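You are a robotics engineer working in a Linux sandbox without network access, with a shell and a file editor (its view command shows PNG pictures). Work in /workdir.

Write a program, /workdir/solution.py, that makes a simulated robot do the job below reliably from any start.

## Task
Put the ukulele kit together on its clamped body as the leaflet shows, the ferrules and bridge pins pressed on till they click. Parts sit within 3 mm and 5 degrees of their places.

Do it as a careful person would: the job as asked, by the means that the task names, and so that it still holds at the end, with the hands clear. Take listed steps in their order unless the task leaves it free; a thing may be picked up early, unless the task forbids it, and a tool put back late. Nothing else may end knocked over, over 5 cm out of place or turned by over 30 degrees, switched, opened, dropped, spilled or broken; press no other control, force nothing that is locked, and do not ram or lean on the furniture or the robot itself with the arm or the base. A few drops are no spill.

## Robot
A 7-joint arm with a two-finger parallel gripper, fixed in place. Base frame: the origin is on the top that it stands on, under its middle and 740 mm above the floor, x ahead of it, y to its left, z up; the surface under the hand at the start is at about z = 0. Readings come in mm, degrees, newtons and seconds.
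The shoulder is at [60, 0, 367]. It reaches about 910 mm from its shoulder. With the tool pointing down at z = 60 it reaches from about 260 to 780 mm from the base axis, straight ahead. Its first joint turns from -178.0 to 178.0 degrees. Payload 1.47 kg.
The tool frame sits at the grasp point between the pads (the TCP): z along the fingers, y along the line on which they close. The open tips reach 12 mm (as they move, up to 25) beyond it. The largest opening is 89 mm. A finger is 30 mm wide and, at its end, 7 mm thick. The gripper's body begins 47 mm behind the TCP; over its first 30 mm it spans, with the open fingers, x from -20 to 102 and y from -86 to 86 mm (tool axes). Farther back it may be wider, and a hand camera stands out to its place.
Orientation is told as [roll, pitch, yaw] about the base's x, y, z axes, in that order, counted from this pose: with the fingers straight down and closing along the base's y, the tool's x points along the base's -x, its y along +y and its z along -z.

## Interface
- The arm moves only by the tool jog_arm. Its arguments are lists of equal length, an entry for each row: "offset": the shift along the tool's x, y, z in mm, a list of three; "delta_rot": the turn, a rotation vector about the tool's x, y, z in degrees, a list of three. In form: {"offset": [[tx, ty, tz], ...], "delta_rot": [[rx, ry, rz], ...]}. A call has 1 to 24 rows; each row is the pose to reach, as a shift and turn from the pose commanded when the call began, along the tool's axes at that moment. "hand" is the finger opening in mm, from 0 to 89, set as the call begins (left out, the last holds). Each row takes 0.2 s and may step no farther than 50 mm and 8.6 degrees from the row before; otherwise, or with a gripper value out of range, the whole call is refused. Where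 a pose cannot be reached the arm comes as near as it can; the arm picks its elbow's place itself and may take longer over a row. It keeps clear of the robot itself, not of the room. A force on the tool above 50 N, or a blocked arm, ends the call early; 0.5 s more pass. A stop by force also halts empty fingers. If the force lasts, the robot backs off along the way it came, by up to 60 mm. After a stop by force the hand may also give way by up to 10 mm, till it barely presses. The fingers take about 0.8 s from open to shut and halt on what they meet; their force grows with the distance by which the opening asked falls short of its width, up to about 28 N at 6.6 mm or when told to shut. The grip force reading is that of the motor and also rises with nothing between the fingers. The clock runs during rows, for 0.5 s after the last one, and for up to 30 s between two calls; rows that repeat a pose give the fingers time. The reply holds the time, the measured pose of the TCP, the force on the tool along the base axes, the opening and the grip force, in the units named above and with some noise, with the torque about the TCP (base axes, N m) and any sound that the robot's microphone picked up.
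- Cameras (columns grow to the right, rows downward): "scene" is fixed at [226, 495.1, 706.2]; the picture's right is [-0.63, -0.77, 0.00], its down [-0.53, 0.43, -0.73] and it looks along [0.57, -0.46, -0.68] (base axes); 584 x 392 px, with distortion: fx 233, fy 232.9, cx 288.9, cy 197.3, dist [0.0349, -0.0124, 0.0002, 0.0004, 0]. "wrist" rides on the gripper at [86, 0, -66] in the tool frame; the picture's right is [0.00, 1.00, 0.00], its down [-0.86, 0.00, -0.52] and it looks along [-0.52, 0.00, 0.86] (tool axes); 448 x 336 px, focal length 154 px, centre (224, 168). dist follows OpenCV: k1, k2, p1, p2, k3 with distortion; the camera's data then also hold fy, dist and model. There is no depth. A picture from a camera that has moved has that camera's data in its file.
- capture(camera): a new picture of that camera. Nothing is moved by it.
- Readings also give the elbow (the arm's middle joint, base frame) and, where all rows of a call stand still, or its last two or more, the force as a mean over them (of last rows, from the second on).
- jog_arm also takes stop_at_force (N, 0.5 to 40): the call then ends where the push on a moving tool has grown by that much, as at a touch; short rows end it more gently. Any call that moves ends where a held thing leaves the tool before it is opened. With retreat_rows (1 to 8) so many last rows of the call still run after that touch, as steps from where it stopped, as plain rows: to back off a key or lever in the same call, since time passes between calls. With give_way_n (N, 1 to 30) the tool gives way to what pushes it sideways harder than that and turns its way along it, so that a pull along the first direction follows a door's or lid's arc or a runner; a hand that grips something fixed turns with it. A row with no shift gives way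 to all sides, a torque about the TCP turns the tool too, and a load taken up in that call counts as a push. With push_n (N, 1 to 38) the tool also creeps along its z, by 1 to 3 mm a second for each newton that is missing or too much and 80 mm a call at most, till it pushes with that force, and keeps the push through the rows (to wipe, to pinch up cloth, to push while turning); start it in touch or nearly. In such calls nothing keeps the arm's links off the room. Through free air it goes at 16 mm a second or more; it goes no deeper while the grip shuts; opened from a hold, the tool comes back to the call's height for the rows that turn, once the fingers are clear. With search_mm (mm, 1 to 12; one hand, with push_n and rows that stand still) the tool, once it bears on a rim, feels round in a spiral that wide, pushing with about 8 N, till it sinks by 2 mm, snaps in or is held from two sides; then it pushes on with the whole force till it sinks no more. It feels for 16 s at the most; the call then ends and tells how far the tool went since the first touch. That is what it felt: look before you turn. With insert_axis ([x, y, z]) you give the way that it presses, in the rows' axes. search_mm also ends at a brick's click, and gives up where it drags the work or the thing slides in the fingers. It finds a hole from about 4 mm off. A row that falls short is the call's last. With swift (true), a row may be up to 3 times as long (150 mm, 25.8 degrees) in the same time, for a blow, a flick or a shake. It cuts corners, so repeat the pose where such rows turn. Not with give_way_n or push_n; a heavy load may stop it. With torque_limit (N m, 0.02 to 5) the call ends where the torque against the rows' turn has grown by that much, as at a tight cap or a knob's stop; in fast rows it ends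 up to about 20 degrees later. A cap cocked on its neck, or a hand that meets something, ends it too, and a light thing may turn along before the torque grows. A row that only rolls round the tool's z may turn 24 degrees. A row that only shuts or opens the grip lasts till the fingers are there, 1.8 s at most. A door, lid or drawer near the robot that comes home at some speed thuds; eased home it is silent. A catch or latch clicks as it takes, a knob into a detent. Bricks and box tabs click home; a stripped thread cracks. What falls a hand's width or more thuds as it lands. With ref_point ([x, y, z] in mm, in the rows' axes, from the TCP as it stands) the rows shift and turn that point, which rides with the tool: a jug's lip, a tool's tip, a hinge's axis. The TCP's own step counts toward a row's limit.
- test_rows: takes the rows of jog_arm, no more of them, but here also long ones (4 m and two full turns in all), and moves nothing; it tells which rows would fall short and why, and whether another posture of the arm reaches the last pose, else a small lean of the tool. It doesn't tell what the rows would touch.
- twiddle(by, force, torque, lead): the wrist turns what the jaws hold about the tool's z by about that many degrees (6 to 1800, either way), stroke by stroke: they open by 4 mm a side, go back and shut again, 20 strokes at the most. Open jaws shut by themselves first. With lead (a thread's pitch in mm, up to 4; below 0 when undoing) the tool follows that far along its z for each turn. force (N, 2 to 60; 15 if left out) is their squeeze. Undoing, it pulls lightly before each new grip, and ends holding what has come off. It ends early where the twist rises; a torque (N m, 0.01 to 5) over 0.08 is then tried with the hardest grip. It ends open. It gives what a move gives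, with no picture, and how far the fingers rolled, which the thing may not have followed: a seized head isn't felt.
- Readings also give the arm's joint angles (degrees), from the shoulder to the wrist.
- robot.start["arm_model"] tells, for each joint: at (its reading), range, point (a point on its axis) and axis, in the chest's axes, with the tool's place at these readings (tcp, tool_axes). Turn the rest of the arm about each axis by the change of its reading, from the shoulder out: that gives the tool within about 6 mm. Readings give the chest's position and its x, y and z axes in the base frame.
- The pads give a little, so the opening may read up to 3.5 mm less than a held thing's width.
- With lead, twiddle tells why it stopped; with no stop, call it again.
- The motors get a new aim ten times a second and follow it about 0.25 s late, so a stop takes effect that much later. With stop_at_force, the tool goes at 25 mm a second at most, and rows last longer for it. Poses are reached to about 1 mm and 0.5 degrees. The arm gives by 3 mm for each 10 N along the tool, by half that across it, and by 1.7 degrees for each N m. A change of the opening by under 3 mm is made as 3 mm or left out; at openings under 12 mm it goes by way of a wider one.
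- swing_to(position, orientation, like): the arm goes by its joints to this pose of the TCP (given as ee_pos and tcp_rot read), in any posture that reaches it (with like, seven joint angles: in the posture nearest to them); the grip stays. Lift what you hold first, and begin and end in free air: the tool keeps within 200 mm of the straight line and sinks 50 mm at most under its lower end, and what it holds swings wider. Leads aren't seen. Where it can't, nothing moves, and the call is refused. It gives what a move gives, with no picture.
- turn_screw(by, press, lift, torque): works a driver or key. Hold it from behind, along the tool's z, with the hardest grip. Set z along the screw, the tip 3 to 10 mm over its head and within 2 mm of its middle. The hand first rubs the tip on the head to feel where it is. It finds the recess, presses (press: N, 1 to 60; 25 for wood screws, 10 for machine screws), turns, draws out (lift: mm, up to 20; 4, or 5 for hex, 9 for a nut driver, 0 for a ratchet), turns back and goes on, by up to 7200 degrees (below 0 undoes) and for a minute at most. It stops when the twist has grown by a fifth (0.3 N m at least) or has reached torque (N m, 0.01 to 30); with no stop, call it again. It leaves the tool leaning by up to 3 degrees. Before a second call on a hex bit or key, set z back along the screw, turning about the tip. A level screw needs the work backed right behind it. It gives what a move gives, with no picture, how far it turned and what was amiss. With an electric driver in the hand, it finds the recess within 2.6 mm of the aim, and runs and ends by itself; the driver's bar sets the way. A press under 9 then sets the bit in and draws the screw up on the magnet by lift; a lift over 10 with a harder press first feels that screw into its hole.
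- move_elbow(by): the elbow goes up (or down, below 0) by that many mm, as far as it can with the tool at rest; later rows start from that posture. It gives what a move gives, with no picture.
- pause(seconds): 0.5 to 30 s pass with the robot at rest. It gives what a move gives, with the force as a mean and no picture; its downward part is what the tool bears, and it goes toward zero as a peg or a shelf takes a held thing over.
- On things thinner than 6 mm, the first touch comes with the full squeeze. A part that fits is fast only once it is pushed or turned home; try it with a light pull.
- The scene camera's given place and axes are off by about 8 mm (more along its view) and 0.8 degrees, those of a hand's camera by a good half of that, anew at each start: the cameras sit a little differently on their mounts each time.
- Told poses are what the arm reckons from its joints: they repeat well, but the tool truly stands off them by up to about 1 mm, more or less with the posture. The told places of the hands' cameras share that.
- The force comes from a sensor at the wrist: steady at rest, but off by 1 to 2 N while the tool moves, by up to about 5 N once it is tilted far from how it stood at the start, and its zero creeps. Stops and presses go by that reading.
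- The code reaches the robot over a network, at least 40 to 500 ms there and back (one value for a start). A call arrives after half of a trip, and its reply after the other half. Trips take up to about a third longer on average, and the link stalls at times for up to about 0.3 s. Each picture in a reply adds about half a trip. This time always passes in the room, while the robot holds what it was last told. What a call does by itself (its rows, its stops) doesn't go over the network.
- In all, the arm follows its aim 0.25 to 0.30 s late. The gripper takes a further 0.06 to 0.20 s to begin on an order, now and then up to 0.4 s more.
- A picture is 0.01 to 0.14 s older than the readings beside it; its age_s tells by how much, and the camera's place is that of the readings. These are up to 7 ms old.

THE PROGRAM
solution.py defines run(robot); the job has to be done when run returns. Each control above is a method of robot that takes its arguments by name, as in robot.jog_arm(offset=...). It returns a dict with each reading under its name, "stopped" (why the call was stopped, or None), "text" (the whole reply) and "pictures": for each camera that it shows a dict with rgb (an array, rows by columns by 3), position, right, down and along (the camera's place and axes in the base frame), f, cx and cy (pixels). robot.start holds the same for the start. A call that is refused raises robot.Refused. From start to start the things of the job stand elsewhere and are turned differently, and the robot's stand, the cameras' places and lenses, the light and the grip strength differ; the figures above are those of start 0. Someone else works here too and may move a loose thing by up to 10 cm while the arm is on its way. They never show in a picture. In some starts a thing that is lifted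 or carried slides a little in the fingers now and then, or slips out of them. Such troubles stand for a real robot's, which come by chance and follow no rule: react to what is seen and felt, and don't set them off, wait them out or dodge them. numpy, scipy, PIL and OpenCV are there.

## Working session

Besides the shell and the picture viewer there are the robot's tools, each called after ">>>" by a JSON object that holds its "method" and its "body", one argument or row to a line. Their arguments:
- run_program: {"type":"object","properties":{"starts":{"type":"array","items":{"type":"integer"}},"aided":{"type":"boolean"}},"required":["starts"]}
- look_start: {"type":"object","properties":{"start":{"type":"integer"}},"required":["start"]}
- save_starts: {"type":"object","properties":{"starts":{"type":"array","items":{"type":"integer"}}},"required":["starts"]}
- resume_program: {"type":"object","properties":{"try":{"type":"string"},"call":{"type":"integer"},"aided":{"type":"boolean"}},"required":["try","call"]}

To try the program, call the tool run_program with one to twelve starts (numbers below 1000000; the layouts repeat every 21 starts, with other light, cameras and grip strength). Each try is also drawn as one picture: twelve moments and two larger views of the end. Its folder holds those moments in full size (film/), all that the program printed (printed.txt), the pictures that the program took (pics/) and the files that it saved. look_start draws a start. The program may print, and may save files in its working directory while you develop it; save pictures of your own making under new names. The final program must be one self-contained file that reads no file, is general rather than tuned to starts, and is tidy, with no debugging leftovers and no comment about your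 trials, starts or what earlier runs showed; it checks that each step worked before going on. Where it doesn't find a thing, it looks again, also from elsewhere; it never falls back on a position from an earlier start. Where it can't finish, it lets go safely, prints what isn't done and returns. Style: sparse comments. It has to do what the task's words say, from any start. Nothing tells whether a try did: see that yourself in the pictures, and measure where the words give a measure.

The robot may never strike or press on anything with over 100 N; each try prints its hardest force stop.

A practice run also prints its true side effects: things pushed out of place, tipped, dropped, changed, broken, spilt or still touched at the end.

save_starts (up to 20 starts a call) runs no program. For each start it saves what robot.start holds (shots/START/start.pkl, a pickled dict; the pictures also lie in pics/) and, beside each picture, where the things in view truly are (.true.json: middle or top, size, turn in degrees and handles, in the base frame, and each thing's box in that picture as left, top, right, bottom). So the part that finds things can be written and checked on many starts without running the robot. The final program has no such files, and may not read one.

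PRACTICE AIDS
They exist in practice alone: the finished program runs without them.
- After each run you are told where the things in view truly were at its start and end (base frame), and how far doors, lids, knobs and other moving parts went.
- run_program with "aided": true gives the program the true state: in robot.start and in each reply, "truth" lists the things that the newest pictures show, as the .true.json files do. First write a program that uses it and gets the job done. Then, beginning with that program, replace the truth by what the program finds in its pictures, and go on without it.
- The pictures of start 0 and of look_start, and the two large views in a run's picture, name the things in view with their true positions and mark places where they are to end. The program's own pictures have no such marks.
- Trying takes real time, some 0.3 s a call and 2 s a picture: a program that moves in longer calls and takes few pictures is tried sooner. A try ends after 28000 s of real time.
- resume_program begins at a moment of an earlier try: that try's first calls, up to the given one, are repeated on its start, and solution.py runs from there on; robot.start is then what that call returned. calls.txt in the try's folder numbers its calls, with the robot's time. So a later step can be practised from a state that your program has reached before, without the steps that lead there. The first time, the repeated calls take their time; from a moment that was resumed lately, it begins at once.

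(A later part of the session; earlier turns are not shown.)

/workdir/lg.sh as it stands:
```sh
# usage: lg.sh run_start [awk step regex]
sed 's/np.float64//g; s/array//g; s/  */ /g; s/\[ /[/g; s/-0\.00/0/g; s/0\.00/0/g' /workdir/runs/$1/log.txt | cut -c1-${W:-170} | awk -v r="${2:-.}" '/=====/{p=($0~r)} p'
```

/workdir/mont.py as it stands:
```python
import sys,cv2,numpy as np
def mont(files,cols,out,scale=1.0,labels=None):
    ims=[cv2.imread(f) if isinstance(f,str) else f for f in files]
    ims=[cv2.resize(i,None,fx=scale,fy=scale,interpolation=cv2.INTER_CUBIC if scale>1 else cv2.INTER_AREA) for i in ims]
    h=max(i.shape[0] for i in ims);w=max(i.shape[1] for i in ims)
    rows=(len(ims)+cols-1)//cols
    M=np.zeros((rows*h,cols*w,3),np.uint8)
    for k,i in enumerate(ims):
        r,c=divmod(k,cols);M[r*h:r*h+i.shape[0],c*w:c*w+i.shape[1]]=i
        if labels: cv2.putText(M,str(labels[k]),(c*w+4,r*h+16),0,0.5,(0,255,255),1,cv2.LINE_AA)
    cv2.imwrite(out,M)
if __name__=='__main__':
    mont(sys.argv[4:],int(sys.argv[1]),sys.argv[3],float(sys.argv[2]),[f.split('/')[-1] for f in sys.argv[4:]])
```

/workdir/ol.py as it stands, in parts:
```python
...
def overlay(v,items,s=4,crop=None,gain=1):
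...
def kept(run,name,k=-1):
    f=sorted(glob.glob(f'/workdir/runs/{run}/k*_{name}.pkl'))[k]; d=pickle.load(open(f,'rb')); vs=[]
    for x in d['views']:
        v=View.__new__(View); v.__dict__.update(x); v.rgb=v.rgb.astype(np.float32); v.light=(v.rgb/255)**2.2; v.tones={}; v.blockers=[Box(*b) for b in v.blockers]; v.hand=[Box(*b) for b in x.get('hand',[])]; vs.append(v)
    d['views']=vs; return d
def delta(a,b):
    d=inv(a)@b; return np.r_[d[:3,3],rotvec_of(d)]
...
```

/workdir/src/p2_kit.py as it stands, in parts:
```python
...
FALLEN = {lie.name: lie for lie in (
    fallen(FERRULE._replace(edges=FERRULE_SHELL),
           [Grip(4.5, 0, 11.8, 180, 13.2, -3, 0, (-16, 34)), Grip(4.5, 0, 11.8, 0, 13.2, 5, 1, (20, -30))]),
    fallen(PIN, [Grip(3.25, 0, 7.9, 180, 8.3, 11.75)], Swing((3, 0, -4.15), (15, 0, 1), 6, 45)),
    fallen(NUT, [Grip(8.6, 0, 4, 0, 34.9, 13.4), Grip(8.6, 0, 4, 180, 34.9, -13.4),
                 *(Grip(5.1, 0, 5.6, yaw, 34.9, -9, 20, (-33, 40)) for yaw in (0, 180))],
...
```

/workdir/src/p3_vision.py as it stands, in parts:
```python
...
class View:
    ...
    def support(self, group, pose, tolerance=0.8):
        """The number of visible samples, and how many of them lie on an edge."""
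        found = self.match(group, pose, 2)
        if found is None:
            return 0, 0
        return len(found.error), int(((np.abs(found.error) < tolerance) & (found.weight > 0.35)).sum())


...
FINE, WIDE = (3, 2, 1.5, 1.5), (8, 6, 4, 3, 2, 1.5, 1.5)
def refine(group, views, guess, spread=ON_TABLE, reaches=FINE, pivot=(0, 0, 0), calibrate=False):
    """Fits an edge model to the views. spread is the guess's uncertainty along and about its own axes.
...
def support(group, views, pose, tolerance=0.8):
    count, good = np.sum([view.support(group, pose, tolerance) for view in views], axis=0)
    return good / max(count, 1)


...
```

```bash
cd /workdir && cat src/p3_vision.py; cat dev_tail.py; cat ol.py
```

```text
# ---------------------------------------------------------------- seeing

def camera_pose(picture):
    pose = at(*picture["position"])
    u, _, vt = np.linalg.svd(np.array([picture["right"], picture["down"], picture["along"]]).T)
    pose[:3, :3] = u @ vt
    return pose


class View:
    """A picture with its camera's pose and the things that are known to block its sight."""

    def __init__(self, picture, correction=np.eye(4)):
        self.rgb = picture["rgb"].astype(np.float32)
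        self.light = (self.rgb / 255) ** 2.2
        self.focal = picture["f"]
        self.centre = np.array([picture["cx"], picture["cy"]]) - 0.5
        self.distortion = picture.get("dist", (0, 0))
        self.size = np.array(self.rgb.shape[1::-1])
        self.told = camera_pose(picture)
        self.pose = self.told @ correction
        self.tool, self.hand, self.blockers, self.tones = None, [], [], {}

    def pixels(self, local):
        flat = local[..., :2] / np.maximum(local[..., 2:], 1)
        r2 = np.minimum((flat ** 2).sum(-1, keepdims=True), 4)
        return flat * (1 + self.distortion[0] * r2 + self.distortion[1] * r2 ** 2) * self.focal + self.centre

    def sees(self, points, margin=3):
        local = apply(inv(self.pose), points)
        uv = self.pixels(local)
        seen = (local[:, 2] > 15) & (uv >= margin).all(1) & (uv <= self.size - 1 - margin).all(1)
        seen[seen] = ~hidden_by(self.blockers, self.pose[:3, 3], points[seen])
        return seen

    def sample(self, image, points):
        uv = self.pixels(apply(inv(self.pose), points)).astype(np.float32)
        grid = uv.reshape(-1, uv.shape[-2], 2)
        out = cv2.remap(image, grid[..., 0], grid[..., 1], cv2.INTER_LINEAR, borderMode=cv2.BORDER_REPLICATE)
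        return out.reshape(*uv.shape[:-1], -1)

    def tone(self, name):
        """How much each pixel looks like that material, by its colour relative to the table top."""
        if name not in self.tones:
            log = np.log(cv2.GaussianBlur(self.rgb, (0, 0), 0.6) + 4)
            hues = np.dstack([log[..., 0] - log[..., 2], log[..., 0] - log[..., 1], log.mean(2)])
            lit = hues[hues[..., 2] > min(3.6, np.median(hues[..., 2]) - 0.01)]
            table = lit[lit[:, 0] < np.percentile(lit[:, 0], 3) + 0.15]
            self.tones[name] = tone_map(hues - np.median(table, axis=0).astype(np.float32), name)
        return self.tones[name]

    def trace(self, group, pose):
        """The visible samples: their points, what lies beyond, their pixels and outward normals in the picture."""
        camera = inv(pose) @ self.pose
        point, along = group["point"], group["along"]
        sight = unit(camera[:3, 3] - point)
        face, wall = (sight * group["face"]).sum(1) > 0, (sight * group["wall"]).sum(1) > 0
        flank = unit(np.cross(along, sight)) * group["radius"][:, None]
        is_round = group["radius"] != 0
        outward = np.where(is_round[:, None], flank, np.where(face[:, None], group["wall"], group["face"]))
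        point = point + flank
        use = (is_round | np.where(group["rim"], face, face != wall)) & self.sees(apply(pose, point), 5)
        point, along, outward, beyond = point[use], along[use], outward[use], group["beyond"][use]
        uv, ahead, beside = (self.pixels(apply(inv(camera), point + 0.1 * way)) for way in (0, along, outward))
        normal = unit(ahead - uv)[:, ::-1] * (-1, 1)
        return point, beyond, uv, normal * np.sign(((beside - uv) * normal).sum(1))[:, None]

    def contrast(self, group, pose, tone):
        """How much more of the tone there is just inside the model's outline than just outside."""
        _, beyond, uv, normal = self.trace(group, pose)
        uv, normal = uv[beyond == EITHER], normal[beyond == EITHER]
        if len(uv) < 10:
            return np.nan
        inside, outside = (map_coordinates(self.tone(tone), (uv + way * normal).T[::-1], order=1) for way in (-2, 2))
        return np.mean(inside - outside)

    def match(self, group, pose, reach):
        """Finds the picture's edge beside each visible sample; errors are in pixels, outwards."""
        point, beyond, uv, normal = self.trace(group, pose)
        if not len(point):
            return None
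        camera, tangent = inv(pose) @ self.pose, normal[:, ::-1] * (-1, 1)
        local = apply(inv(camera), point)
        steps = np.arange(-reach - 2, reach + 2.01, 0.25)
        profile = 0
        for aside in (-0.7, 0, 0.7):
            grid = ((uv + aside * tangent)[:, None] + normal[:, None] * steps[:, None]).astype(np.float32)
            profile = profile + cv2.remap(self.light, grid[..., 0], grid[..., 1], cv2.INTER_CUBIC,
                                          borderMode=cv2.BORDER_REPLICATE) / 3
        fall = -4 * gaussian_filter1d(255 * np.maximum(profile, 0) ** (1 / 2.2), 2.4, axis=1, order=1)
        strength = np.linalg.norm(fall, axis=2)
        peak = np.zeros(strength.shape, bool)
        peak[:, 1:-1] = (strength[:, 1:-1] >= strength[:, 2:]) & (strength[:, 1:-1] > strength[:, :-2])
        merit = strength * peak * (fall.sum(2) * beyond[:, None] >= 0) * (np.abs(steps) <= reach + 0.25)
        rows = np.arange(len(uv))
        best = (merit * np.exp(-0.85 * (steps / reach) ** 2)).argmax(1)

        # Blur mixes light, not grey levels, so the edge is placed in linear light.
        slope = np.linalg.norm(gaussian_filter1d(profile, 2.4, axis=1, order=1), axis=2)
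        near = np.abs(np.arange(len(steps)) - best[:, None]) <= 3
        top = np.clip((slope * near).argmax(1), 1, len(steps) - 2)
        a, b, c = (slope[rows, top + k] for k in (-1, 0, 1))
        error = steps[top] + 0.25 * np.clip(0.5 * (a - c) / np.minimum(a - 2 * b + c, -1e-9), -1, 1)

        pull = np.c_[normal, -(normal * local[:, :2]).sum(1) / local[:, 2]] * self.focal / local[:, 2:]
        contrast = merit[rows, best]
        return Match(error, contrast ** 2 / (contrast ** 2 + 30), np.sign(fall[rows, best].sum(1)),
                     point, pull @ camera[:3, :3].T, -np.c_[pull, np.radians(np.cross(local, pull))])

    def support(self, group, pose, tolerance=0.8):
        """The number of visible samples, and how many of them lie on an edge."""
        found = self.match(group, pose, 2)
        if found is None:
            return 0, 0
        return len(found.error), int(((np.abs(found.error) < tolerance) & (found.weight > 0.35)).sum())


Match = namedtuple("Match", "error weight sign point pull camera_pull")
Fit = namedtuple("Fit", "pose share close count doubt correction")

ON_TABLE, ASKEW = (8, 8, 1.0, 0.1, 0.1, 5), (8, 8, 8, 5, 5, 5)
FINE, WIDE = (3, 2, 1.5, 1.5), (8, 6, 4, 3, 2, 1.5, 1.5)


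def refine(group, views, guess, spread=ON_TABLE, reaches=FINE, pivot=(0, 0, 0), calibrate=False):
    """Fits an edge model to the views. spread is the guess's uncertainty along and about its own axes.

    The arm's reckoning drifts as it moves, so the result holds where the last view was taken.
    With calibrate, the camera's offset on its mount is fitted too.
    """
    apart = [50 if calibrate else gap(view.told, views[-1].told)[0] for view in views]
    slack = np.outer(np.clip(apart, 0.1, 200), (0.005,) * 3 + (0.001,) * 3)
    mount = (5,) * 3 + (0.5,) * 3 if calibrate else (1e-3,) * 6
    prior = np.r_[spread, 0.15, mount, slack.ravel()] ** -2.0
    state, normal = np.zeros(len(prior)), np.diag(prior)
    pivot = np.array(pivot, float)
    poses = [view.pose for view in views]

    def posed():
        for k, view in enumerate(views):
            view.pose = poses[k] @ twist(state[7:13] + state[13 + 6 * k:19 + 6 * k])
        return guess @ at(*pivot) @ twist(state) @ at(*-pivot)

    for reach in reaches:
        pose, rows, errors, weights = posed(), [], [], []
        for k, view in enumerate(views):
            found = view.match(group, pose, reach)
            if found is not None:
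                row = np.zeros((len(found.error), len(prior)))
                row[:, :7] = np.c_[found.pull, np.radians(np.cross(found.point - pivot, found.pull)), found.sign]
                row[:, 7:13] = row[:, 13 + 6 * k:19 + 6 * k] = found.camera_pull
                rows.append(row)
                errors.append(found.error - found.sign * state[6])
                weights.append(found.weight / 0.4 ** 2)
        if not rows:
            break
        rows, errors, weights = np.concatenate(rows), np.concatenate(errors), np.concatenate(weights)
        step = np.zeros(len(prior))
        for scale in reach / np.array([1, 2, 3, 4, 5]):
            weighted = rows.T * (weights / (1 + ((errors - rows @ step) / scale) ** 2))
            normal = weighted @ rows + np.diag(prior)
            step = np.linalg.solve(normal, weighted @ errors - prior * state)
        state += step
    pose = posed()
    count, good = np.sum([view.support(group, pose) for view in views], axis=0)
    close = support(group, views, pose, 0.4)
    for view, original in zip(views, poses):
        view.pose = original
    return Fit(pose, good / max(count, 1), close, count, np.sqrt(np.diag(np.linalg.inv(normal)))[:6], twist(state[7:13]))


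def support(group, views, pose, tolerance=0.8):
    count, good = np.sum([view.support(group, pose, tolerance) for view in views], axis=0)
    return good / max(count, 1)


def measure(part, views, guess, reaches=FINE, pivot=(0, 0, 0)):
    """Fits a part that most likely lies level, but may lie askew."""
    fit = refine(part.edges, views, level_about(guess, pivot), ON_TABLE, reaches, pivot)
    if fit.share < 0.85 and part.name not in FALLEN:
        other = refine(part.edges, views, guess, ASKEW, reaches[:2] + reaches, pivot)
        if other.share > fit.share + 0.06:
            return other
    return fit._replace(pose=level_about(fit.pose, pivot))


def tone_map(colours, tone):
    warm, red, bright = np.moveaxis(colours, -1, 0)
    thing, mahogany = ramp(warm, 0.1, 0.35), ramp(red, 0.5, 0.68)
    if tone == "mahogany":
        return mahogany
    if tone == "rosewood":
        return ramp(warm, 0.2, 0.42) * ramp(warm, 0.95, 0.75) * (0.5 + 0.5 * ramp(bright, 0.1, -0.3))
    if tone == "spruce":
        return 0.5 * ramp(warm - red, 0.1, 0.45) * (1 - mahogany) + 0.5 * ramp(bright, -0.6, 0.4)
    if tone == "maple":
        return thing * (1 - mahogany) * (0.5 + 0.5 * ramp(bright, -0.6, -0.1))
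    if tone == "beech":
        return 0.5 * thing + 0.5 * ramp(warm, 0.6, 0.9) * (1 - mahogany)
    if tone == "brass":
        return ramp(warm - red, 0.6, 0.9)
    return ramp(warm, 0.08, 0.2) * ramp(warm, 0.7, 0.55) * ramp(bright, -0.3, 0.1)


def top_view(views, tone, frame, half, cell):
    """The tone on the frame's plane, from whichever view sees each cell best; NaN where none does."""
    u, v = (np.arange(-h, h + 1e-6, cell) for h in half)
    ground = apply(frame, np.stack(np.meshgrid(u, v, [0.0]), -1)[:, :, 0])
    out, best = np.full(ground.shape[:2], np.nan, np.float32), np.full(ground.shape[:2], np.inf)
    for view in views:
        distance = np.linalg.norm(ground - view.pose[:3, 3], axis=2)
        better = view.sees(ground.reshape(-1, 3), 1).reshape(best.shape) & (distance < best)
        out[better] = view.sample(view.tone(tone), ground)[..., 0][better]
        best[better] = distance[better]
    return out


def candidates(part, views, frame, half, cell=2.0, count=4, margin=10.0):
    """Level poses on the frame's plane where the part's footprint stands out, best first."""
    tone = top_view(views, part.tone, frame, half, cell)
    known = ~np.isnan(tone)
    tone = np.where(known, tone, 0.3).astype(np.float32)
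    outline = np.array(part.outline, float)
    middle = (outline.min(0) + outline.max(0)) / 2
    radii = np.linalg.norm(outline - middle, axis=1)
    size = int((radii.max() + margin) / cell) + 2
    is_round = len(outline) > 8 and np.ptp(radii) < 1
    score, angle = np.full(tone.shape, -1.0, np.float32), np.zeros(tone.shape)
    for yaw in np.arange(0, 360, 360 if is_round else np.clip(np.degrees(2.5 * cell / radii.max()), 3, 15)):
        inside = np.zeros((2 * size + 1,) * 2, np.uint8)
        corners = (outline - middle) @ at(yaw=yaw)[:2, :2].T / cell + size
        cv2.fillPoly(inside, [np.round(corners * 16).astype(np.int32)], 1, shift=4)
        around = (cv2.distanceTransform(1 - inside, cv2.DIST_L2, 3) * cell <= margin) & (inside == 0)
        core = (cv2.distanceTransform(inside, cv2.DIST_L2, 3) * cell <= 2.5 * margin) & (inside == 1)
        response = cv2.filter2D(tone, -1, (core / core.sum() - around / around.sum()).astype(np.float32),
                                borderType=cv2.BORDER_REPLICATE)
        angle[response > score] = yaw
        score = np.maximum(score, response)
    found = []
    for _ in range(count):
        row, column = np.unravel_index(score.argmax(), score.shape)
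        pose = frame @ at(column * cell - half[0], row * cell - half[1], 0, angle[row, column]) @ at(*-middle)
        found.append((float(score[row, column]), pose))
        cv2.circle(score, (int(column), int(row)), int(min(radii.max(), 40) / cell) + 1, -1.0, -1)
    return found


def specks(tone, views, frame, half, cell=2.0):
    """How much a small thing of that tone stands out on the frame's plane, in all views that see the place."""
    scores = []
    for view in views:
        picture = top_view([view], tone, frame, half, cell)
        seen = (~np.isnan(picture)).astype(np.float32)
        core, around = (cv2.GaussianBlur(np.nan_to_num(picture), (0, 0), size / cell)
                        / (cv2.GaussianBlur(seen, (0, 0), size / cell) + 1e-6) for size in (2, 10))
        scores.append(np.where(seen > 0, core - around, np.inf))
    score = np.min(scores, axis=0) * np.where(np.isfinite(scores).sum(0) > 1, 1, 0.6)
    return np.where(np.isfinite(score), score, 0)


def carving_angle(view, pose):
    """How far the rosette's twelve petals are turned from the pose's x axis."""
    radii, angles = np.arange(8, 19.5, 0.5), np.radians(np.arange(0, 360, 2.0))
    points = radii[:, None, None] * np.c_[np.cos(angles), np.sin(angles), 0 * angles]
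    grey = view.sample(view.rgb.mean(2), apply(pose, points))[..., 0]
    wave = np.cos(2 * np.pi * (radii - 10.7) / 7.5) @ grey @ np.exp(12j * angles)
    return np.degrees(np.angle(wave)) / 12


import pickle, time
np.set_printoptions(suppress=True, precision=2, linewidth=220, floatmode="fixed")
_kept = [0]
DEV = {}
_log = open('log.txt', 'w')
def note(*a):
    print(*[round(float(x), 2) if isinstance(x, (float, np.floating)) else x for x in a], flush=True, file=_log)
def delta(a, b):
    d = inv(a) @ b
    return np.r_[d[:3, 3], rotvec_of(d)]
def keep(name, views, **more):
    out = []
    for v in views:
        d = {k: x for k, x in v.__dict__.items() if k not in ("light", "rgb", "blockers", "hand", "tones")}
        d["rgb"] = v.rgb.astype(np.uint8); d["blockers"] = [tuple(b) for b in v.blockers]; d["hand"] = [tuple(b) for b in v.hand]
        out.append(d)
    _kept[0] += 1
    pickle.dump(dict(views=out, **more), open(f"k{_kept[0]:03d}_{name.replace(' ', '')}.pkl", "wb"))
def truth_in_hand(arm, held):
    t = _last.get("truth") or []
    if isinstance(t, dict): t = t.get("things", t)
    p = (arm.pose @ held)[:3, 3]
    near = [x for x in t if np.linalg.norm(np.array(x.get("centre", (0, 0, 0))) - p) < 25]
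    return [(x["name"], apply(inv(arm.pose), x["centre"]), x.get("tilt"), x.get("foot_top_z")) for x in near], held[:3, 3]
_last = {}
_listen = Arm.listen
def _l(self, reading):
    if reading.get("pictures"): _last.update(reading)
    return _listen(self, reading)
Arm.listen = _l
DROPS = {}
_rng = np.random.default_rng(int(time.time() * 1000) % 100000)
_pick = Job.pick
def _p(self, name, choice):
    part = self.thing(name)[0]
    _pick(self, name, choice)
    force_drop(self, name, part, DROPS.pop(name, None))
def force_drop(self, name, part, mode):
    arm = self.arm
    if mode == "tumble":
        grid = apply(self.body, [(x, y, -60) for x in range(-450, 401, 20) for y in range(-150, 100, 20)])
        rad = np.hypot(*(grid - SHOULDER)[:, :2].T)
        k = np.argmax(np.where(abs(rad - 450) < 130, box_distance(self.obstacles(), grid), -1))
        tilt = turn(X * 30) if part is NUT else turn(Y * 32)
        self.visit([(0, at(*grid[k][:2], 95, yaw) @ tilt @ DOWN) for yaw in range(0, 360, 20)], 5)
    elif mode == "carry":
        goal = at(z=40) @ self.seat([s for s in leaflet() if s.name == name][0]) @ inv(self.held)
        rows = arcs(arm.route(goal, self.obstacles(), self.points()))
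        k = int(_rng.uniform(0, 0.9) * len(rows))
        arm.jog(rows[:k + 1])
    if mode:
        note("DEV drop", mode, arm.pose[:3, 3])
        arm.grasp = None; arm.fingers(min(89, arm.width + 6)); arm.grasp = 200; arm.wait()
Job.pick = _p
def truth_near(p):
    t = _last.get("truth") or []
    return [(x["name"], x["centre"], x.get("yaw"), x.get("tilt")) for x in t if np.linalg.norm(np.array(x.get("centre", (0, 0, 0))) - p) < 32 and x["name"][:4] in ("bras", "brid", "bone")]
# offline helpers
import pickle,glob,sys
exec(''.join(open('/workdir/src/'+f+'.py').read() for f in 'p1_base p2_kit p2b_steps p3_vision p4_arm p5_job p6_job'.split()))
from mont import mont
np.set_printoptions(suppress=True,precision=2,linewidth=200)
HE={'005_start3':[-1.93,-2.5,1.63,.08,-.11,-.4],'004_start3':[-1.93,-2.5,1.63,.08,-.11,-.4],'006_start18':[1.06,1.43,-.77,-.05,-.03,.05]}
def old(run,pat):
    out=[]
    for f in sorted(glob.glob(f'/workdir/runs/{run}/{pat}.pkl')):
        x=pickle.load(open(f,'rb')); v=View(x['pic'],twist(HE[run])); v.name=f.split('/')[-1][:-4]
        T=at(*x['ee']); T[:3,:3]=Rotation.from_euler('xyz',x['rot'],degrees=True).as_matrix(); v.tool=T@DOWN
        v.blockers=moved(v.tool,hand_boxes(89,1.5)); out.append(v)
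    return out
def ortho(v,frame,xr,yr,s,ticks=0,gain=1):
    xs=np.arange(xr[0],xr[1],1/s);ys=np.arange(yr[1],yr[0],-1/s)
    g=apply(frame,np.stack(np.meshgrid(xs,ys,[0.]),-1)[:,:,0])
    uv=v.pixels(apply(inv(v.pose),g)).astype(np.float32)
    im=cv2.remap(v.rgb[:,:,::-1].astype(np.uint8),uv[...,0],uv[...,1],cv2.INTER_CUBIC)
    if gain!=1: im=(255*(im/255.)**(1/gain)).astype(np.uint8)
    if ticks:
        for x in range(int(np.ceil(xr[0]/ticks))*ticks,int(xr[1]),ticks):
            for y in range(int(np.ceil(yr[0]/ticks))*ticks,int(yr[1]),ticks):
                cv2.circle(im,(int(round((x-xr[0])*s)),int(round((yr[1]-y)*s))),1,(0,255,0),-1)
    return im
def overlay(v,items,s=4,crop=None,gain=1):
    im=cv2.resize(v.rgb[:,:,::-1].astype(np.uint8),None,fx=s,fy=s,interpolation=cv2.INTER_CUBIC)
    if gain!=1: im=(255*(im/255.)**(1/gain)).astype(np.uint8)
    allp=[]
    for group,pose in items:
        m=v.match(group,pose,2)
        if m is None: continue
        uv=v.pixels(apply(inv(v.pose)@pose,m.point)); allp.append(uv)
        for p,e,w in zip(uv,m.error,m.weight):
            cv2.circle(im,tuple(int(round(c*16)) for c in (p+.5)*s-.5),16,(0,255,0) if abs(e)<.8 and w>.35 else (0,0,255),-1,cv2.LINE_AA,4)
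    if crop is not None:
        if np.isscalar(crop): crop=(crop,crop)
        if len(crop)==2:
            a=np.concatenate(allp) if allp else np.array([[224,168]]); c=(a.min(0)+a.max(0))/2; crop=(c[0]-crop[0]/2,c[1]-crop[1]/2,*crop)
        x,y,w,h=[int(k) for k in crop]; x=int(np.clip(x,0,448-w)); y=int(np.clip(y,0,336-h)); im=im[y*s:(y+h)*s,x*s:(x+w)*s]
    return im
def kept(run,name,k=-1):
    f=sorted(glob.glob(f'/workdir/runs/{run}/k*_{name}.pkl'))[k]; d=pickle.load(open(f,'rb')); vs=[]
    for x in d['views']:
        v=View.__new__(View); v.__dict__.update(x); v.rgb=v.rgb.astype(np.float32); v.light=(v.rgb/255)**2.2; v.tones={}; v.blockers=[Box(*b) for b in v.blockers]; v.hand=[Box(*b) for b in x.get('hand',[])]; vs.append(v)
    d['views']=vs; return d
def delta(a,b):
    d=inv(a)@b; return np.r_[d[:3,3],rotvec_of(d)]
def note(*a): print(*a)
def keep(*a,**k): pass

def truth_near(p): return None
DEV={}
```

```bash
cd /workdir; ls runs | tail -8; W=190 sh lg.sh 022_start3 'pin' | grep -v '^ push' | grep -v '^ \[' | head -90
```

```text
020_start3
020_start5
020_start7
020_start8
021_start7
022_start3
022_start5
022_start7
===== bridge pin 1 152.5
choose 0.01 (0, 0, 7, 90, 8.3, -8, 0, None) 270 [-37.00 327.00 41.00 192.00 0 0] [-16.00 242.00 103.00 196.00 0 0]
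source 1.0 205 [0.02 -0.11 0.41 0 0 -0.02] [372.20 -243.89 13.20]
item 0.75 55 0.78 [-0.18 0 -0.01 0 0 0]
at [-0.02 0.20 0.19 0.20 -0.20 0.15] [-0.30 -0.10 0.20]
closed 8.6 27.9 [-0.20 -0.10 0.40]
 straighten 0 [-47.00 20 -44.00 146.00 72.00 49.00 -154.00] [-105.00 14.00 13.00 148.00 59.00 34.00 -146.00]
DEV drop tumble [130.40 -342.00 94.10]
TROUBLE it slipped out of the fingers
sightings [146.67 -342.16 0] [[147.0, -342.0, 4.0], [157.0, -498.0, 4.0], [137.0, -498.0, 4.0], [95.0, -498.0, 4.0]]
make out [146.67 -342.16 4.00] 0.53 None [('bridge pin', [150.0, -341.0, 9.0], -14.0, 180)]
 straighten 0 [-70 10 -37.00 131.00 33.00 64.00 32.00] [-99.00 8.00 -6.00 132.00 28.00 62.00 36.00]
sightings [146.67 -342.16 0] [[151.0, -340.0, 4.0], [89.0, -556.0, 4.0], [315.0, -502.0, 4.0], [297.0, -178.0, 17.0]]
 straighten 0 [-111.00 54.00 42.00 103.00 -34.00 40 -74.00] [-82.00 42.00 10 105.00 10 35.00 -102.00]
TROUBLE the bridge pin 1 was not found
 straighten 0 [-28.00 -9.00 -44.00 163.00 -47.00 22.00 92.00] [-91.00 -8.00 24.00 166.00 -24.00 16.00 76.00]
sightings [146.67 -342.16 0] [[151.0, -340.0, 4.0], [151.0, -502.0, 4.0], [151.0, -516.0, 4.0], [251.0, -230.0, 4.0]]
 straighten 0 [-137.00 24.00 47.00 146.00 21.00 29.00 49.00] [-102.00 17.00 15.00 144.00 43.00 36.00 34.00]
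make out [148.67 -340.16 4.00] 0.53 None [('bridge pin', [150.0, -341.0, 9.0], -14.0, 180)]
 straighten 0 [-96.00 -18.00 55.00 156.00 -22.00 41.00 -65.00] [-71.00 -12.00 30 155.00 -34.00 45.00 -56.00]
sightings [146.67 -342.16 0] [[147.0, -342.0, 4.0], [201.0, -496.0, 4.0], [219.0, -496.0, 4.0], [181.0, -496.0, 4.0]]
TROUBLE the bridge pin 1 was not found
===== bridge pin 2 416.2
choose 0.01 (0, 0, 7, 90, 8.3, -8, 0, None) 270 [-44.00 338.00 42.00 199.00 0 0] [-17.00 229.00 103.00 197.00 0 0]
source 1.0 204 [0.26 0 0.04 0 0 0.04] [372.43 -244.00 13.24]
item 0.71 55 0.7 [-0.08 -0.08 -0.01 0 0.01 0]
at [-0.12 0.41 -0.47 -0.10 0.20 0.09] [-0.10 -0.40 0.40]
closed 8.6 27.7 [-0.10 -0.40 0.60]
DEV drop tumble [130 -341.60 95.00]
TROUBLE it slipped out of the fingers
sightings [146.77 -341.57 0] [[47.0, -294.0, 4.0], [147.0, -344.0, 4.0], [129.0, -498.0, 4.0], [103.0, -498.0, 4.0]]
 straighten 0 [-57.00 16.00 -43.00 158.00 74.00 24.00 -150] [-142.00 13.00 35.00 163.00 38.00 7.00 -124.00]
make out [48.77 -293.57 4.00] 0.82 (False, False, ([55.19, -295.54, 8.16]), 154) [('bridge pin', [47.0, -292.0, 4.0], -116.0, 90)]
choose 0.71 (3.25, 0, 7.9, 180, 8.3, 11.75, 0, None) 0 [-89.00 299.00 25.00 244.00 0 0] True
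source 0.62 77 [0.21 1.01 0.38 0 0 -2.00] [54.56 -296.36 8.54]
TROUBLE the bridge pin 2 is not where it was
 straighten 0 [-122.00 12.00 52.00 143.00 -39.00 57.00 -20] [-50 8.00 -20 144.00 -26.00 52.00 -30]
sightings [46.84 -291.55 0] [[-7.0, -352.0, 4.0], [149.0, -342.0, 4.0], [-115.0, -376.0, 4.0], [-115.0, -242.0, 4.0]]
 straighten 0 [-22.00 40 -60 143.00 16.00 32.00 -75.00] [-61.00 21.00 -28.00 142.00 -32.00 36.00 -39.00]
make out [-7.16 -351.55 4.00] 0.79 (False, False, ([0.49, -354.23, 8.16]), 159) [('bridge pin', [-9.0, -351.0, 4.0], -112.0, 90)]
choose 0.19 (3.25, 0, 7.9, 180, 8.3, 11.75, 0, None) 0 [-98.00 361.00 25.00 257.00 0 0] True
source 0.79 78 [0.49 0.15 0.46 0 0 0.18] [-0.02 -354.18 8.61]
at [-0.09 -0.24 -0.08 0.10 -0.20 -0.39] [0.20 -0.20 0.50]
floor -0.35 [0.10 -0.20 0.90]
closed 8.2 28.1 [0.10 -0.10 0.60]
TROUBLE there is no room to turn the bridge pin upright
put down [-53.00 431.00 26.00 204.00 0 0] [310.06 -342.04 8.22]
```

```bash
cd /workdir && for s in 3 7 5; do echo "#### $s"; W=170 sh lg.sh 022_start$s 'saddle' | grep -v '^ push' | grep -v '^ \[' | grep -v straighten | head -42; done
```

```text
#### 3
===== saddle 586.4
choose 0.22 (0, 0, 5.3, 0, 53.8, -7, 0, None) 0 [-36.00 483.00 42.00 191.00 0 0] [-11.00 224.00 98.00 101.00 0 0]
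source 0.98 512 [-0.29 0.18 -0.06 0 0 -0.04] [372.25 -243.71 13.18]
item 0.92 102 0.88 [-0.06 0.11 0 0.01 0.01 -0.03]
at [0.78 -0.07 0.40 -0.20 -0.10 0.13] [0.30 -0.30 0.60]
closed 53.8 27.6 [0.10 -0.40 0.80]
DEV drop tumble [130.90 -340.70 96.00]
sightings [145.00 -340.90 0] [[163.0, -341.0, 4.0], [93.0, -311.0, 4.0], [73.0, -357.0, 4.0], [179.0, -499.0, 4.0]]
make out [163.00 -340.90 4.00] 0.53 None [('bridge pin', [169.0, -341.0, 4.0], -89.0, 90)]
make out [87.00 -310.90 4.00] 0.58 (False, False, ([75.56, -331.28, 3.03]), -19) [('bone saddle', [82.0, -334.0, 2.0], -19.0, 90)]
choose 0.16 (10, 0, 2.8, 0, 53.8, 13, 0, None) 0 [-84.00 341.00 22.00 245.00 0 0] True
source 0.83 180 [0.07 -0.66 1.85 0 0 0.09] [75.42 -331.93 4.87]
at [0.09 0.28 0 0 -0.10 0] [-0.10 0 0.80]
floor -1.29 [-0.10 0.10 1.20]
closed 53.8 28.2 [-0.40 -0.20 6.00]
fold [23.00 312.00 89.00 203.00 0 0] [20.9, 6.4, 1.8, 160.8, -1.3, 12.7, -21.8] [0.30 0 1.40] [0.70 0.71 0]
folded ([('bone saddle', ([-12.31, 0.12, 21.00]), 85, [70.0, 74.0])], ([-13.38, 0.02, 10.51])) [20.3, 3.8, 1.8, 163.2, -1.3, 13.0, -22.1]
put down [-49.00 449.00 23.00 229.00 0 0] [339.05 -341.33 12.84]
sightings [339.05 -341.33 0] [[303.0, -339.0, 4.0], [343.0, -317.0, 4.0], [163.0, -341.0, 4.0], [343.0, -365.0, 4.0]]
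make out [305.05 -339.33 4.00] 0.73 (False, False, ([335.18, -341.09, 3.02]), 0) [('bridge pin', [302.0, -337.0, 4.0], -120.0, 90)]
choose 0.12 (10, 0, 2.8, 0, 53.8, 13, 0, None) 0 [-49.00 453.00 22.00 228.00 0 0] True
source 0.82 180 [-1.40 -0.09 2.08 0 0 0.07] [333.77 -341.17 5.10]
at [0.33 0.30 0.33 -0.10 -0.10 -0.21] [-0.20 0.10 0.70]
floor -1.62 [-0.10 -0.10 1.00]
closed 53.8 27.0 [0.20 -0.20 4.60]
fold [23.00 313.00 88.00 203.00 0 0] [0.5, 7.1, 19.9, 160.5, -11.6, 12.9, -14.4] [0.10 0.10 1.30] [0.70 0.71 0]
folded ([('bone saddle', ([-12.16, -0.43, 20.90]), 89, [71.0, 75.0])], ([-13.85, 0.01, 10.89])) [-1.2, 4.1, 21.7, 162.9, -7.2, 13.4, -18.4]
put down [-49.00 450 23.00 230 0 0] [340.29 -340.98 11.86]
sightings [340.29 -340.98 0] [[302.0, -339.0, 4.0], [342.0, -365.0, 4.0], [344.0, -317.0, 4.0], [170.0, -341.0, 4.0]]
make out [304.29 -338.98 4.00] 0.73 (False, False, ([336.34, -340.60, 3.02]), 0) [('bridge pin', [302.0, -337.0, 4.0], -120.0, 90)]
choose 0.12 (10, 0, 2.8, 0, 53.8, 13, 0, None) 0 [-49.00 453.00 22.00 229.00 0 0] True
source 0.22 180 [-0.12 0.01 2.22 0 0 0.04] [336.22 -340.59 5.24]
TROUBLE the saddle is not where it was
sightings [342.34 -340.60 0] [[302.0, -339.0, 4.0], [166.0, -341.0, 4.0], [344.0, -317.0, 4.0], [342.0, -365.0, 4.0]]
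make out [304.34 -338.60 4.00] 0.67 (False, False, ([336.79, -340.65, 3.02]), 0) [('bridge pin', [302.0, -337.0, 4.0], -120.0, 90)]
choose 0.12 (10, 0, 2.8, 0, 53.8, 13, 0, None) 0 [-49.00 454.00 22.00 229.00 0 0] True
source 0.83 180 [-1.61 -0.07 2.17 0 0 -0.22] [335.17 -340.73 5.20]
at [0.33 -0.17 0.42 0 0.20 -0.28] [0 0.10 0.70]
 !! short ((3.364639259304058), (0.3229758155467643)) [-43.4, 34.9, -4.2, 129.4, 8.9, 15.9, -55.6] [-0.50 0.90 7.50]
closed 53.8 26.0 [-0.50 0.90 7.60]
fold [23.00 314.00 87.00 203.00 1.00 0] [2.0, 7.6, 18.1, 160.6, -13.4, 12.0, -13.0] [1.60 0.50 0.70] [0.70 0.71 0]
folded ([('bone saddle', ([-12.59, -0.13, 20.16]), 90, [71.0, 74.0])], ([-14.24, 0.01, 9.08])) [-0.5, 4.2, 21.0, 163.0, -7.2, 12.9, -18.3]
#### 7
===== saddle 637.5
choose 0.28 (0, 0, 5.3, 0, 53.8, -7, 0, None) 0 [-26.00 381.00 42.00 188.00 0 0] [14.00 226.00 98.00 76.00 0 0]
source 0.98 497 [-0.65 0.52 0.34 0 0 -0.02] [318.26 -137.27 13.45]
item 0.93 102 0.86 [-0.02 0.01 -0.01 0 0 0.14]
at [-0.01 -0.23 -0.14 -0.20 -0.20 0.03] [-0.90 0.80 0]
closed 53.9 27.7 [-1.00 0.50 0.50]
DEV drop tumble [130.60 558.50 94.90]
sightings [119.05 568.22 0] [[119.0, 534.0, 4.0], [155.0, 568.0, 4.0], [267.0, 668.0, 13.0], [257.0, 666.0, 17.0]]
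make out [123.05 534.22 4.00] 0.56 (False, False, ([142.59, 548.66, 3.01]), 139) [('bone saddle', [139.0, 552.0, 2.0], -41.0, 90)]
choose 0.14 (10, 0, 2.8, 0, 53.8, 13, 0, None) 0 [83.00 567.00 22.00 236.00 0 0] True
source 0.78 180 [0.93 0.64 1.54 0 0 0.05] [141.47 548.78 4.55]
at [-0.30 -0.18 0.07 0 -0.10 0.26] [-0.90 0.60 0]
closed 53.9 27.8 [-1.00 -0.90 4.10]
fold [56.00 269.00 88.00 259.00 0 0] [59.7, 1.1, -4.2, 169.0, -0.9, 9.9, -77.7] [-2.90 -0.90 7.60] [-0.70 0.71 0]
 !! short ((3.148516700330374), (0.42807607076686366)) [57.8, -0.1, -4.2, 169.7, 2.1, 10.3, -82.5] [-0.80 0.70 -0.30]
folded ([('bone saddle', ([-12.88, 0.88, 12.91]), 164, [71.0, 83.0])], ([-13.59, 0, 8.95])) [57.8, -0.1, -4.2, 169.7, 2.1, 10.3, -82.5]
put down [40 435.00 22.00 260 0 0] [400.01 267.65 13.49]
sightings [400.01 267.65 0] [[424.0, 274.0, 4.0], [382.0, 250.0, 4.0], [414.0, 374.0, 49.0], [344.0, 124.0, 35.0]]
make out [422.01 275.65 4.00] 0.72 (False, False, ([406.02, 256.47, 3.02]), 119) [('bone saddle', [403.0, 262.0, 2.0], 119.0, 90)]
choose 0.2 (10, 0, 2.8, 0, 53.8, 13, 0, None) 0 [40 434.00 22.00 259.00 0 0] True
source 0.89 180 [1.80 0.12 1.32 0 0 0.25] [405.04 257.99 4.34]
at [0.06 0.56 -0.94 0.20 -0.10 -0.26] [-0.80 0.40 -0.10]
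closed 53.9 27.8 [-1.00 0.70 4.20]
fold [55.00 269.00 88.00 259.00 0 0] [37.7, 1.2, 17.1, 168.9, -2.9, 10.0, -77.2] [-1.80 0 5.40] [-0.70 0.71 0]
folded ([('bone saddle', ([-13.27, 0.38, 13.16]), 163, [73.0, 85.0])], ([-13.43, 0, 9.26])) [35.7, -0.6, 17.8, 169.8, 2.3, 10.6, -83.5]
put down [40 435.00 22.00 260 0 0] [400.19 267.65 12.89]
sightings [400.19 267.65 0] [[382.0, 250.0, 4.0], [424.0, 274.0, 4.0], [414.0, 374.0, 49.0], [344.0, 124.0, 35.0]]
make out [382.19 249.65 4.00] 0.55 (False, False, ([405.58, 257.96, 3.02]), 120) [('bone saddle', [403.0, 263.0, 2.0], 120.0, 90)]
choose 0.2 (10, 0, 2.8, 0, 53.8, 13, 0, None) 0 [40 435.00 22.00 260 0 0] True
source 0.3 90 [0.72 0.44 2.40 0 0 0.06] [404.85 258.37 5.42]
TROUBLE the saddle is not where it was
sightings [402.61 263.17 0] [[425.0, 273.0, 4.0], [383.0, 249.0, 4.0], [415.0, 373.0, 49.0], [345.0, 123.0, 35.0]]
make out [422.61 275.17 4.00] 0.71 (False, False, ([406.45, 256.64, 3.02]), 120) [('bone saddle', [403.0, 263.0, 2.0], 120.0, 90)]
choose 0.2 (10, 0, 2.8, 0, 53.8, 13, 0, None) 0 [40 434.00 22.00 260 0 0] True
source 0.74 180 [1.41 0.23 1.13 0 0 0.09] [405.55 257.75 4.15]
TROUBLE the saddle is not where it was
#### 5
===== saddle 569.3
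choose 0.31 (0, 0, 5.3, 0, 53.8, -7, 0, None) 0 [-89.00 420 42.00 179.00 0 0] [-55.00 342.00 98.00 55.00 0 0]
source 0.97 498 [-0.46 0.04 0.16 0 0 -0.02] [68.63 -330.90 13.14]
item 0.98 102 1.0 [-0.28 -0.06 0.03 -0.01 0.01 0.31]
at [-0.32 0 0.99 0.10 0.30 -0.06] [-0.10 0 -0.10]
closed 53.9 27.6 [0.20 -0.20 0]
DEV drop tumble [-42.00 -370 94.80]
sightings [-30.92 -379.23 0] [[-53.0, -351.0, 4.0], [-105.0, -349.0, 4.0], [-81.0, -343.0, 4.0], [107.0, -221.0, 17.0]]
make out [-54.92 -351.23 4.00] 0.76 (False, False, ([-79.19, -342.22, 3.02]), -91) [('bone saddle', [-79.0, -348.0, 2.0], -121.0, 90)]
choose 0.05 (10, 0, 2.8, 0, 53.8, 13, 0, None) 0 [-111.00 391.00 22.00 200 0 0] True
source 0.39 180 [0.50 -0.12 2.52 0 0 0] [-79.32 -342.71 5.53]
TROUBLE the saddle is not where it was
sightings [-79.33 -348.22 0] [[-55.0, -346.0, 4.0], [-105.0, -350.0, 4.0], [-197.0, -252.0, 4.0], [-197.0, -286.0, 4.0]]
make out [-55.33 -350.22 4.00] 0.78 (False, False, ([-79.17, -342.15, 3.02]), -91) [('bone saddle', [-79.0, -348.0, 2.0], -121.0, 90)]
choose 0.05 (10, 0, 2.8, 0, 53.8, 13, 0, None) 0 [-111.00 391.00 22.00 200 0 0] True
source 0.67 180 [-0.31 -0.28 2.58 0 0 -0.08] [-79.44 -341.84 5.60]
at [0.26 -0.35 -0.58 0 0 -0.03] [0.40 0 0.10]
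closed 53.9 26.4 [0.50 0.50 3.40]
fold [-44.00 502.00 88.00 179.00 0 0] [-37.9, 29.9, -5.8, 120.8, 5.4, 29.6, -2.9] [0.20 0.80 3.60] [0.71 -0.70 0]
folded ([('bone saddle', ([-15.38, 0.21, 20.97]), 92, [70.0, 74.0])], ([-13.39, 0, 8.28])) [-37.6, 27.6, -5.9, 123.8, 5.5, 28.8, -3.1]
put down [-22.00 486.00 23.00 232.00 0 0] [498.69 -190.34 14.70]
sightings [498.69 -190.34 0] [[509.0, -212.0, 4.0], [483.0, -170.0, 4.0], [431.0, -78.0, 20.0], [669.0, -204.0, 17.0]]
make out [508.69 -212.34 4.00] 0.63 (False, False, ([502.56, -187.48, 3.02]), -149) [('bone saddle', [497.0, -191.0, 2.0], 31.0, 90)]
choose 2.14 (10, 0, 2.8, 180, 53.8, -13, 0, None) 0 [-25.00 470 25.00 235.00 0 -12.00] True
source 0.72 180 [0.34 -0.10 1.35 0 0 -0.01] [502.21 -187.57 4.37]
TROUBLE the saddle is not where it was
```

```bash
cd /workdir && ls runs/022_start5 | grep -i saddle; cat > t2.py <<'E'
exec(open('ol.py').read())
ims=[]
for run,k in (('022_start5',1),('022_start5',2),('022_start7',1)):
    d=kept(run,'saddle_src',k); lie=FALLEN['saddle']
    for v in d['views']:
        ims.append(overlay(v,[(lie.edges,d['item'])],s=4,crop=(130,70)))
    for z in (0.05,0.3,1.0):
        f=refine(lie.edges,d['views'],d['item'],(8,8,z,.1,.1,5),(4,)+FINE); print(run,k,z,round(f.share,2),delta(d['item'],f.pose),[round(support(lie.edges,[v],f.pose),2) for v in d['views']])
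cv2.imwrite('v/a.png',np.vstack([np.hstack(ims[i:i+2]) for i in range(0,6,2)]))
E
python3 t2.py
```

```text
k024_saddle_src.pkl
k025_widesaddle.pkl
k026_smallsaddle.pkl
k027_saddle_src.pkl
k028_widesaddle.pkl
k029_smallsaddle.pkl
k030_saddle_src.pkl
k031_fold1saddle.pkl
k032_widesaddle.pkl
k033_smallsaddle.pkl
k034_saddle_src.pkl
022_start5 1 0.05 0.72 [-0.79 -0.    0.02  0.01 -0.03  0.03] [np.float64(0.42), np.float64(0.56)]
022_start5 1 0.3 0.47 [-0.49  0.02  0.84  0.   -0.04  0.  ] [np.float64(0.61), np.float64(0.22)]
022_start5 1 1.0 0.39 [ 0.5  -0.12  2.51 -0.   -0.04  0.  ] [np.float64(0.58), np.float64(0.22)]
022_start5 2 0.05 0.88 [ 0.02 -0.34  0.01  0.01 -0.01 -0.25] [np.float64(0.91), np.float64(0.87)]
022_start5 2 0.3 0.47 [-0.41 -0.49  0.78 -0.   -0.04 -0.03] [np.float64(0.51), np.float64(0.21)]
022_start5 2 1.0 0.67 [-0.31 -0.28  2.58  0.04 -0.   -0.08] [np.float64(0.49), np.float64(0.61)]
022_start7 1 0.05 0.94 [-0.52  0.51  0.01  0.03 -0.01  0.06] [np.float64(0.61), np.float64(0.93)]
022_start7 1 0.3 0.91 [-0.08  0.6   0.48  0.03 -0.01  0.06] [np.float64(0.8), np.float64(0.89)]
022_start7 1 1.0 0.78 [ 0.93  0.64  1.54  0.02 -0.01  0.05] [np.float64(0.59), np.float64(0.8)]
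```

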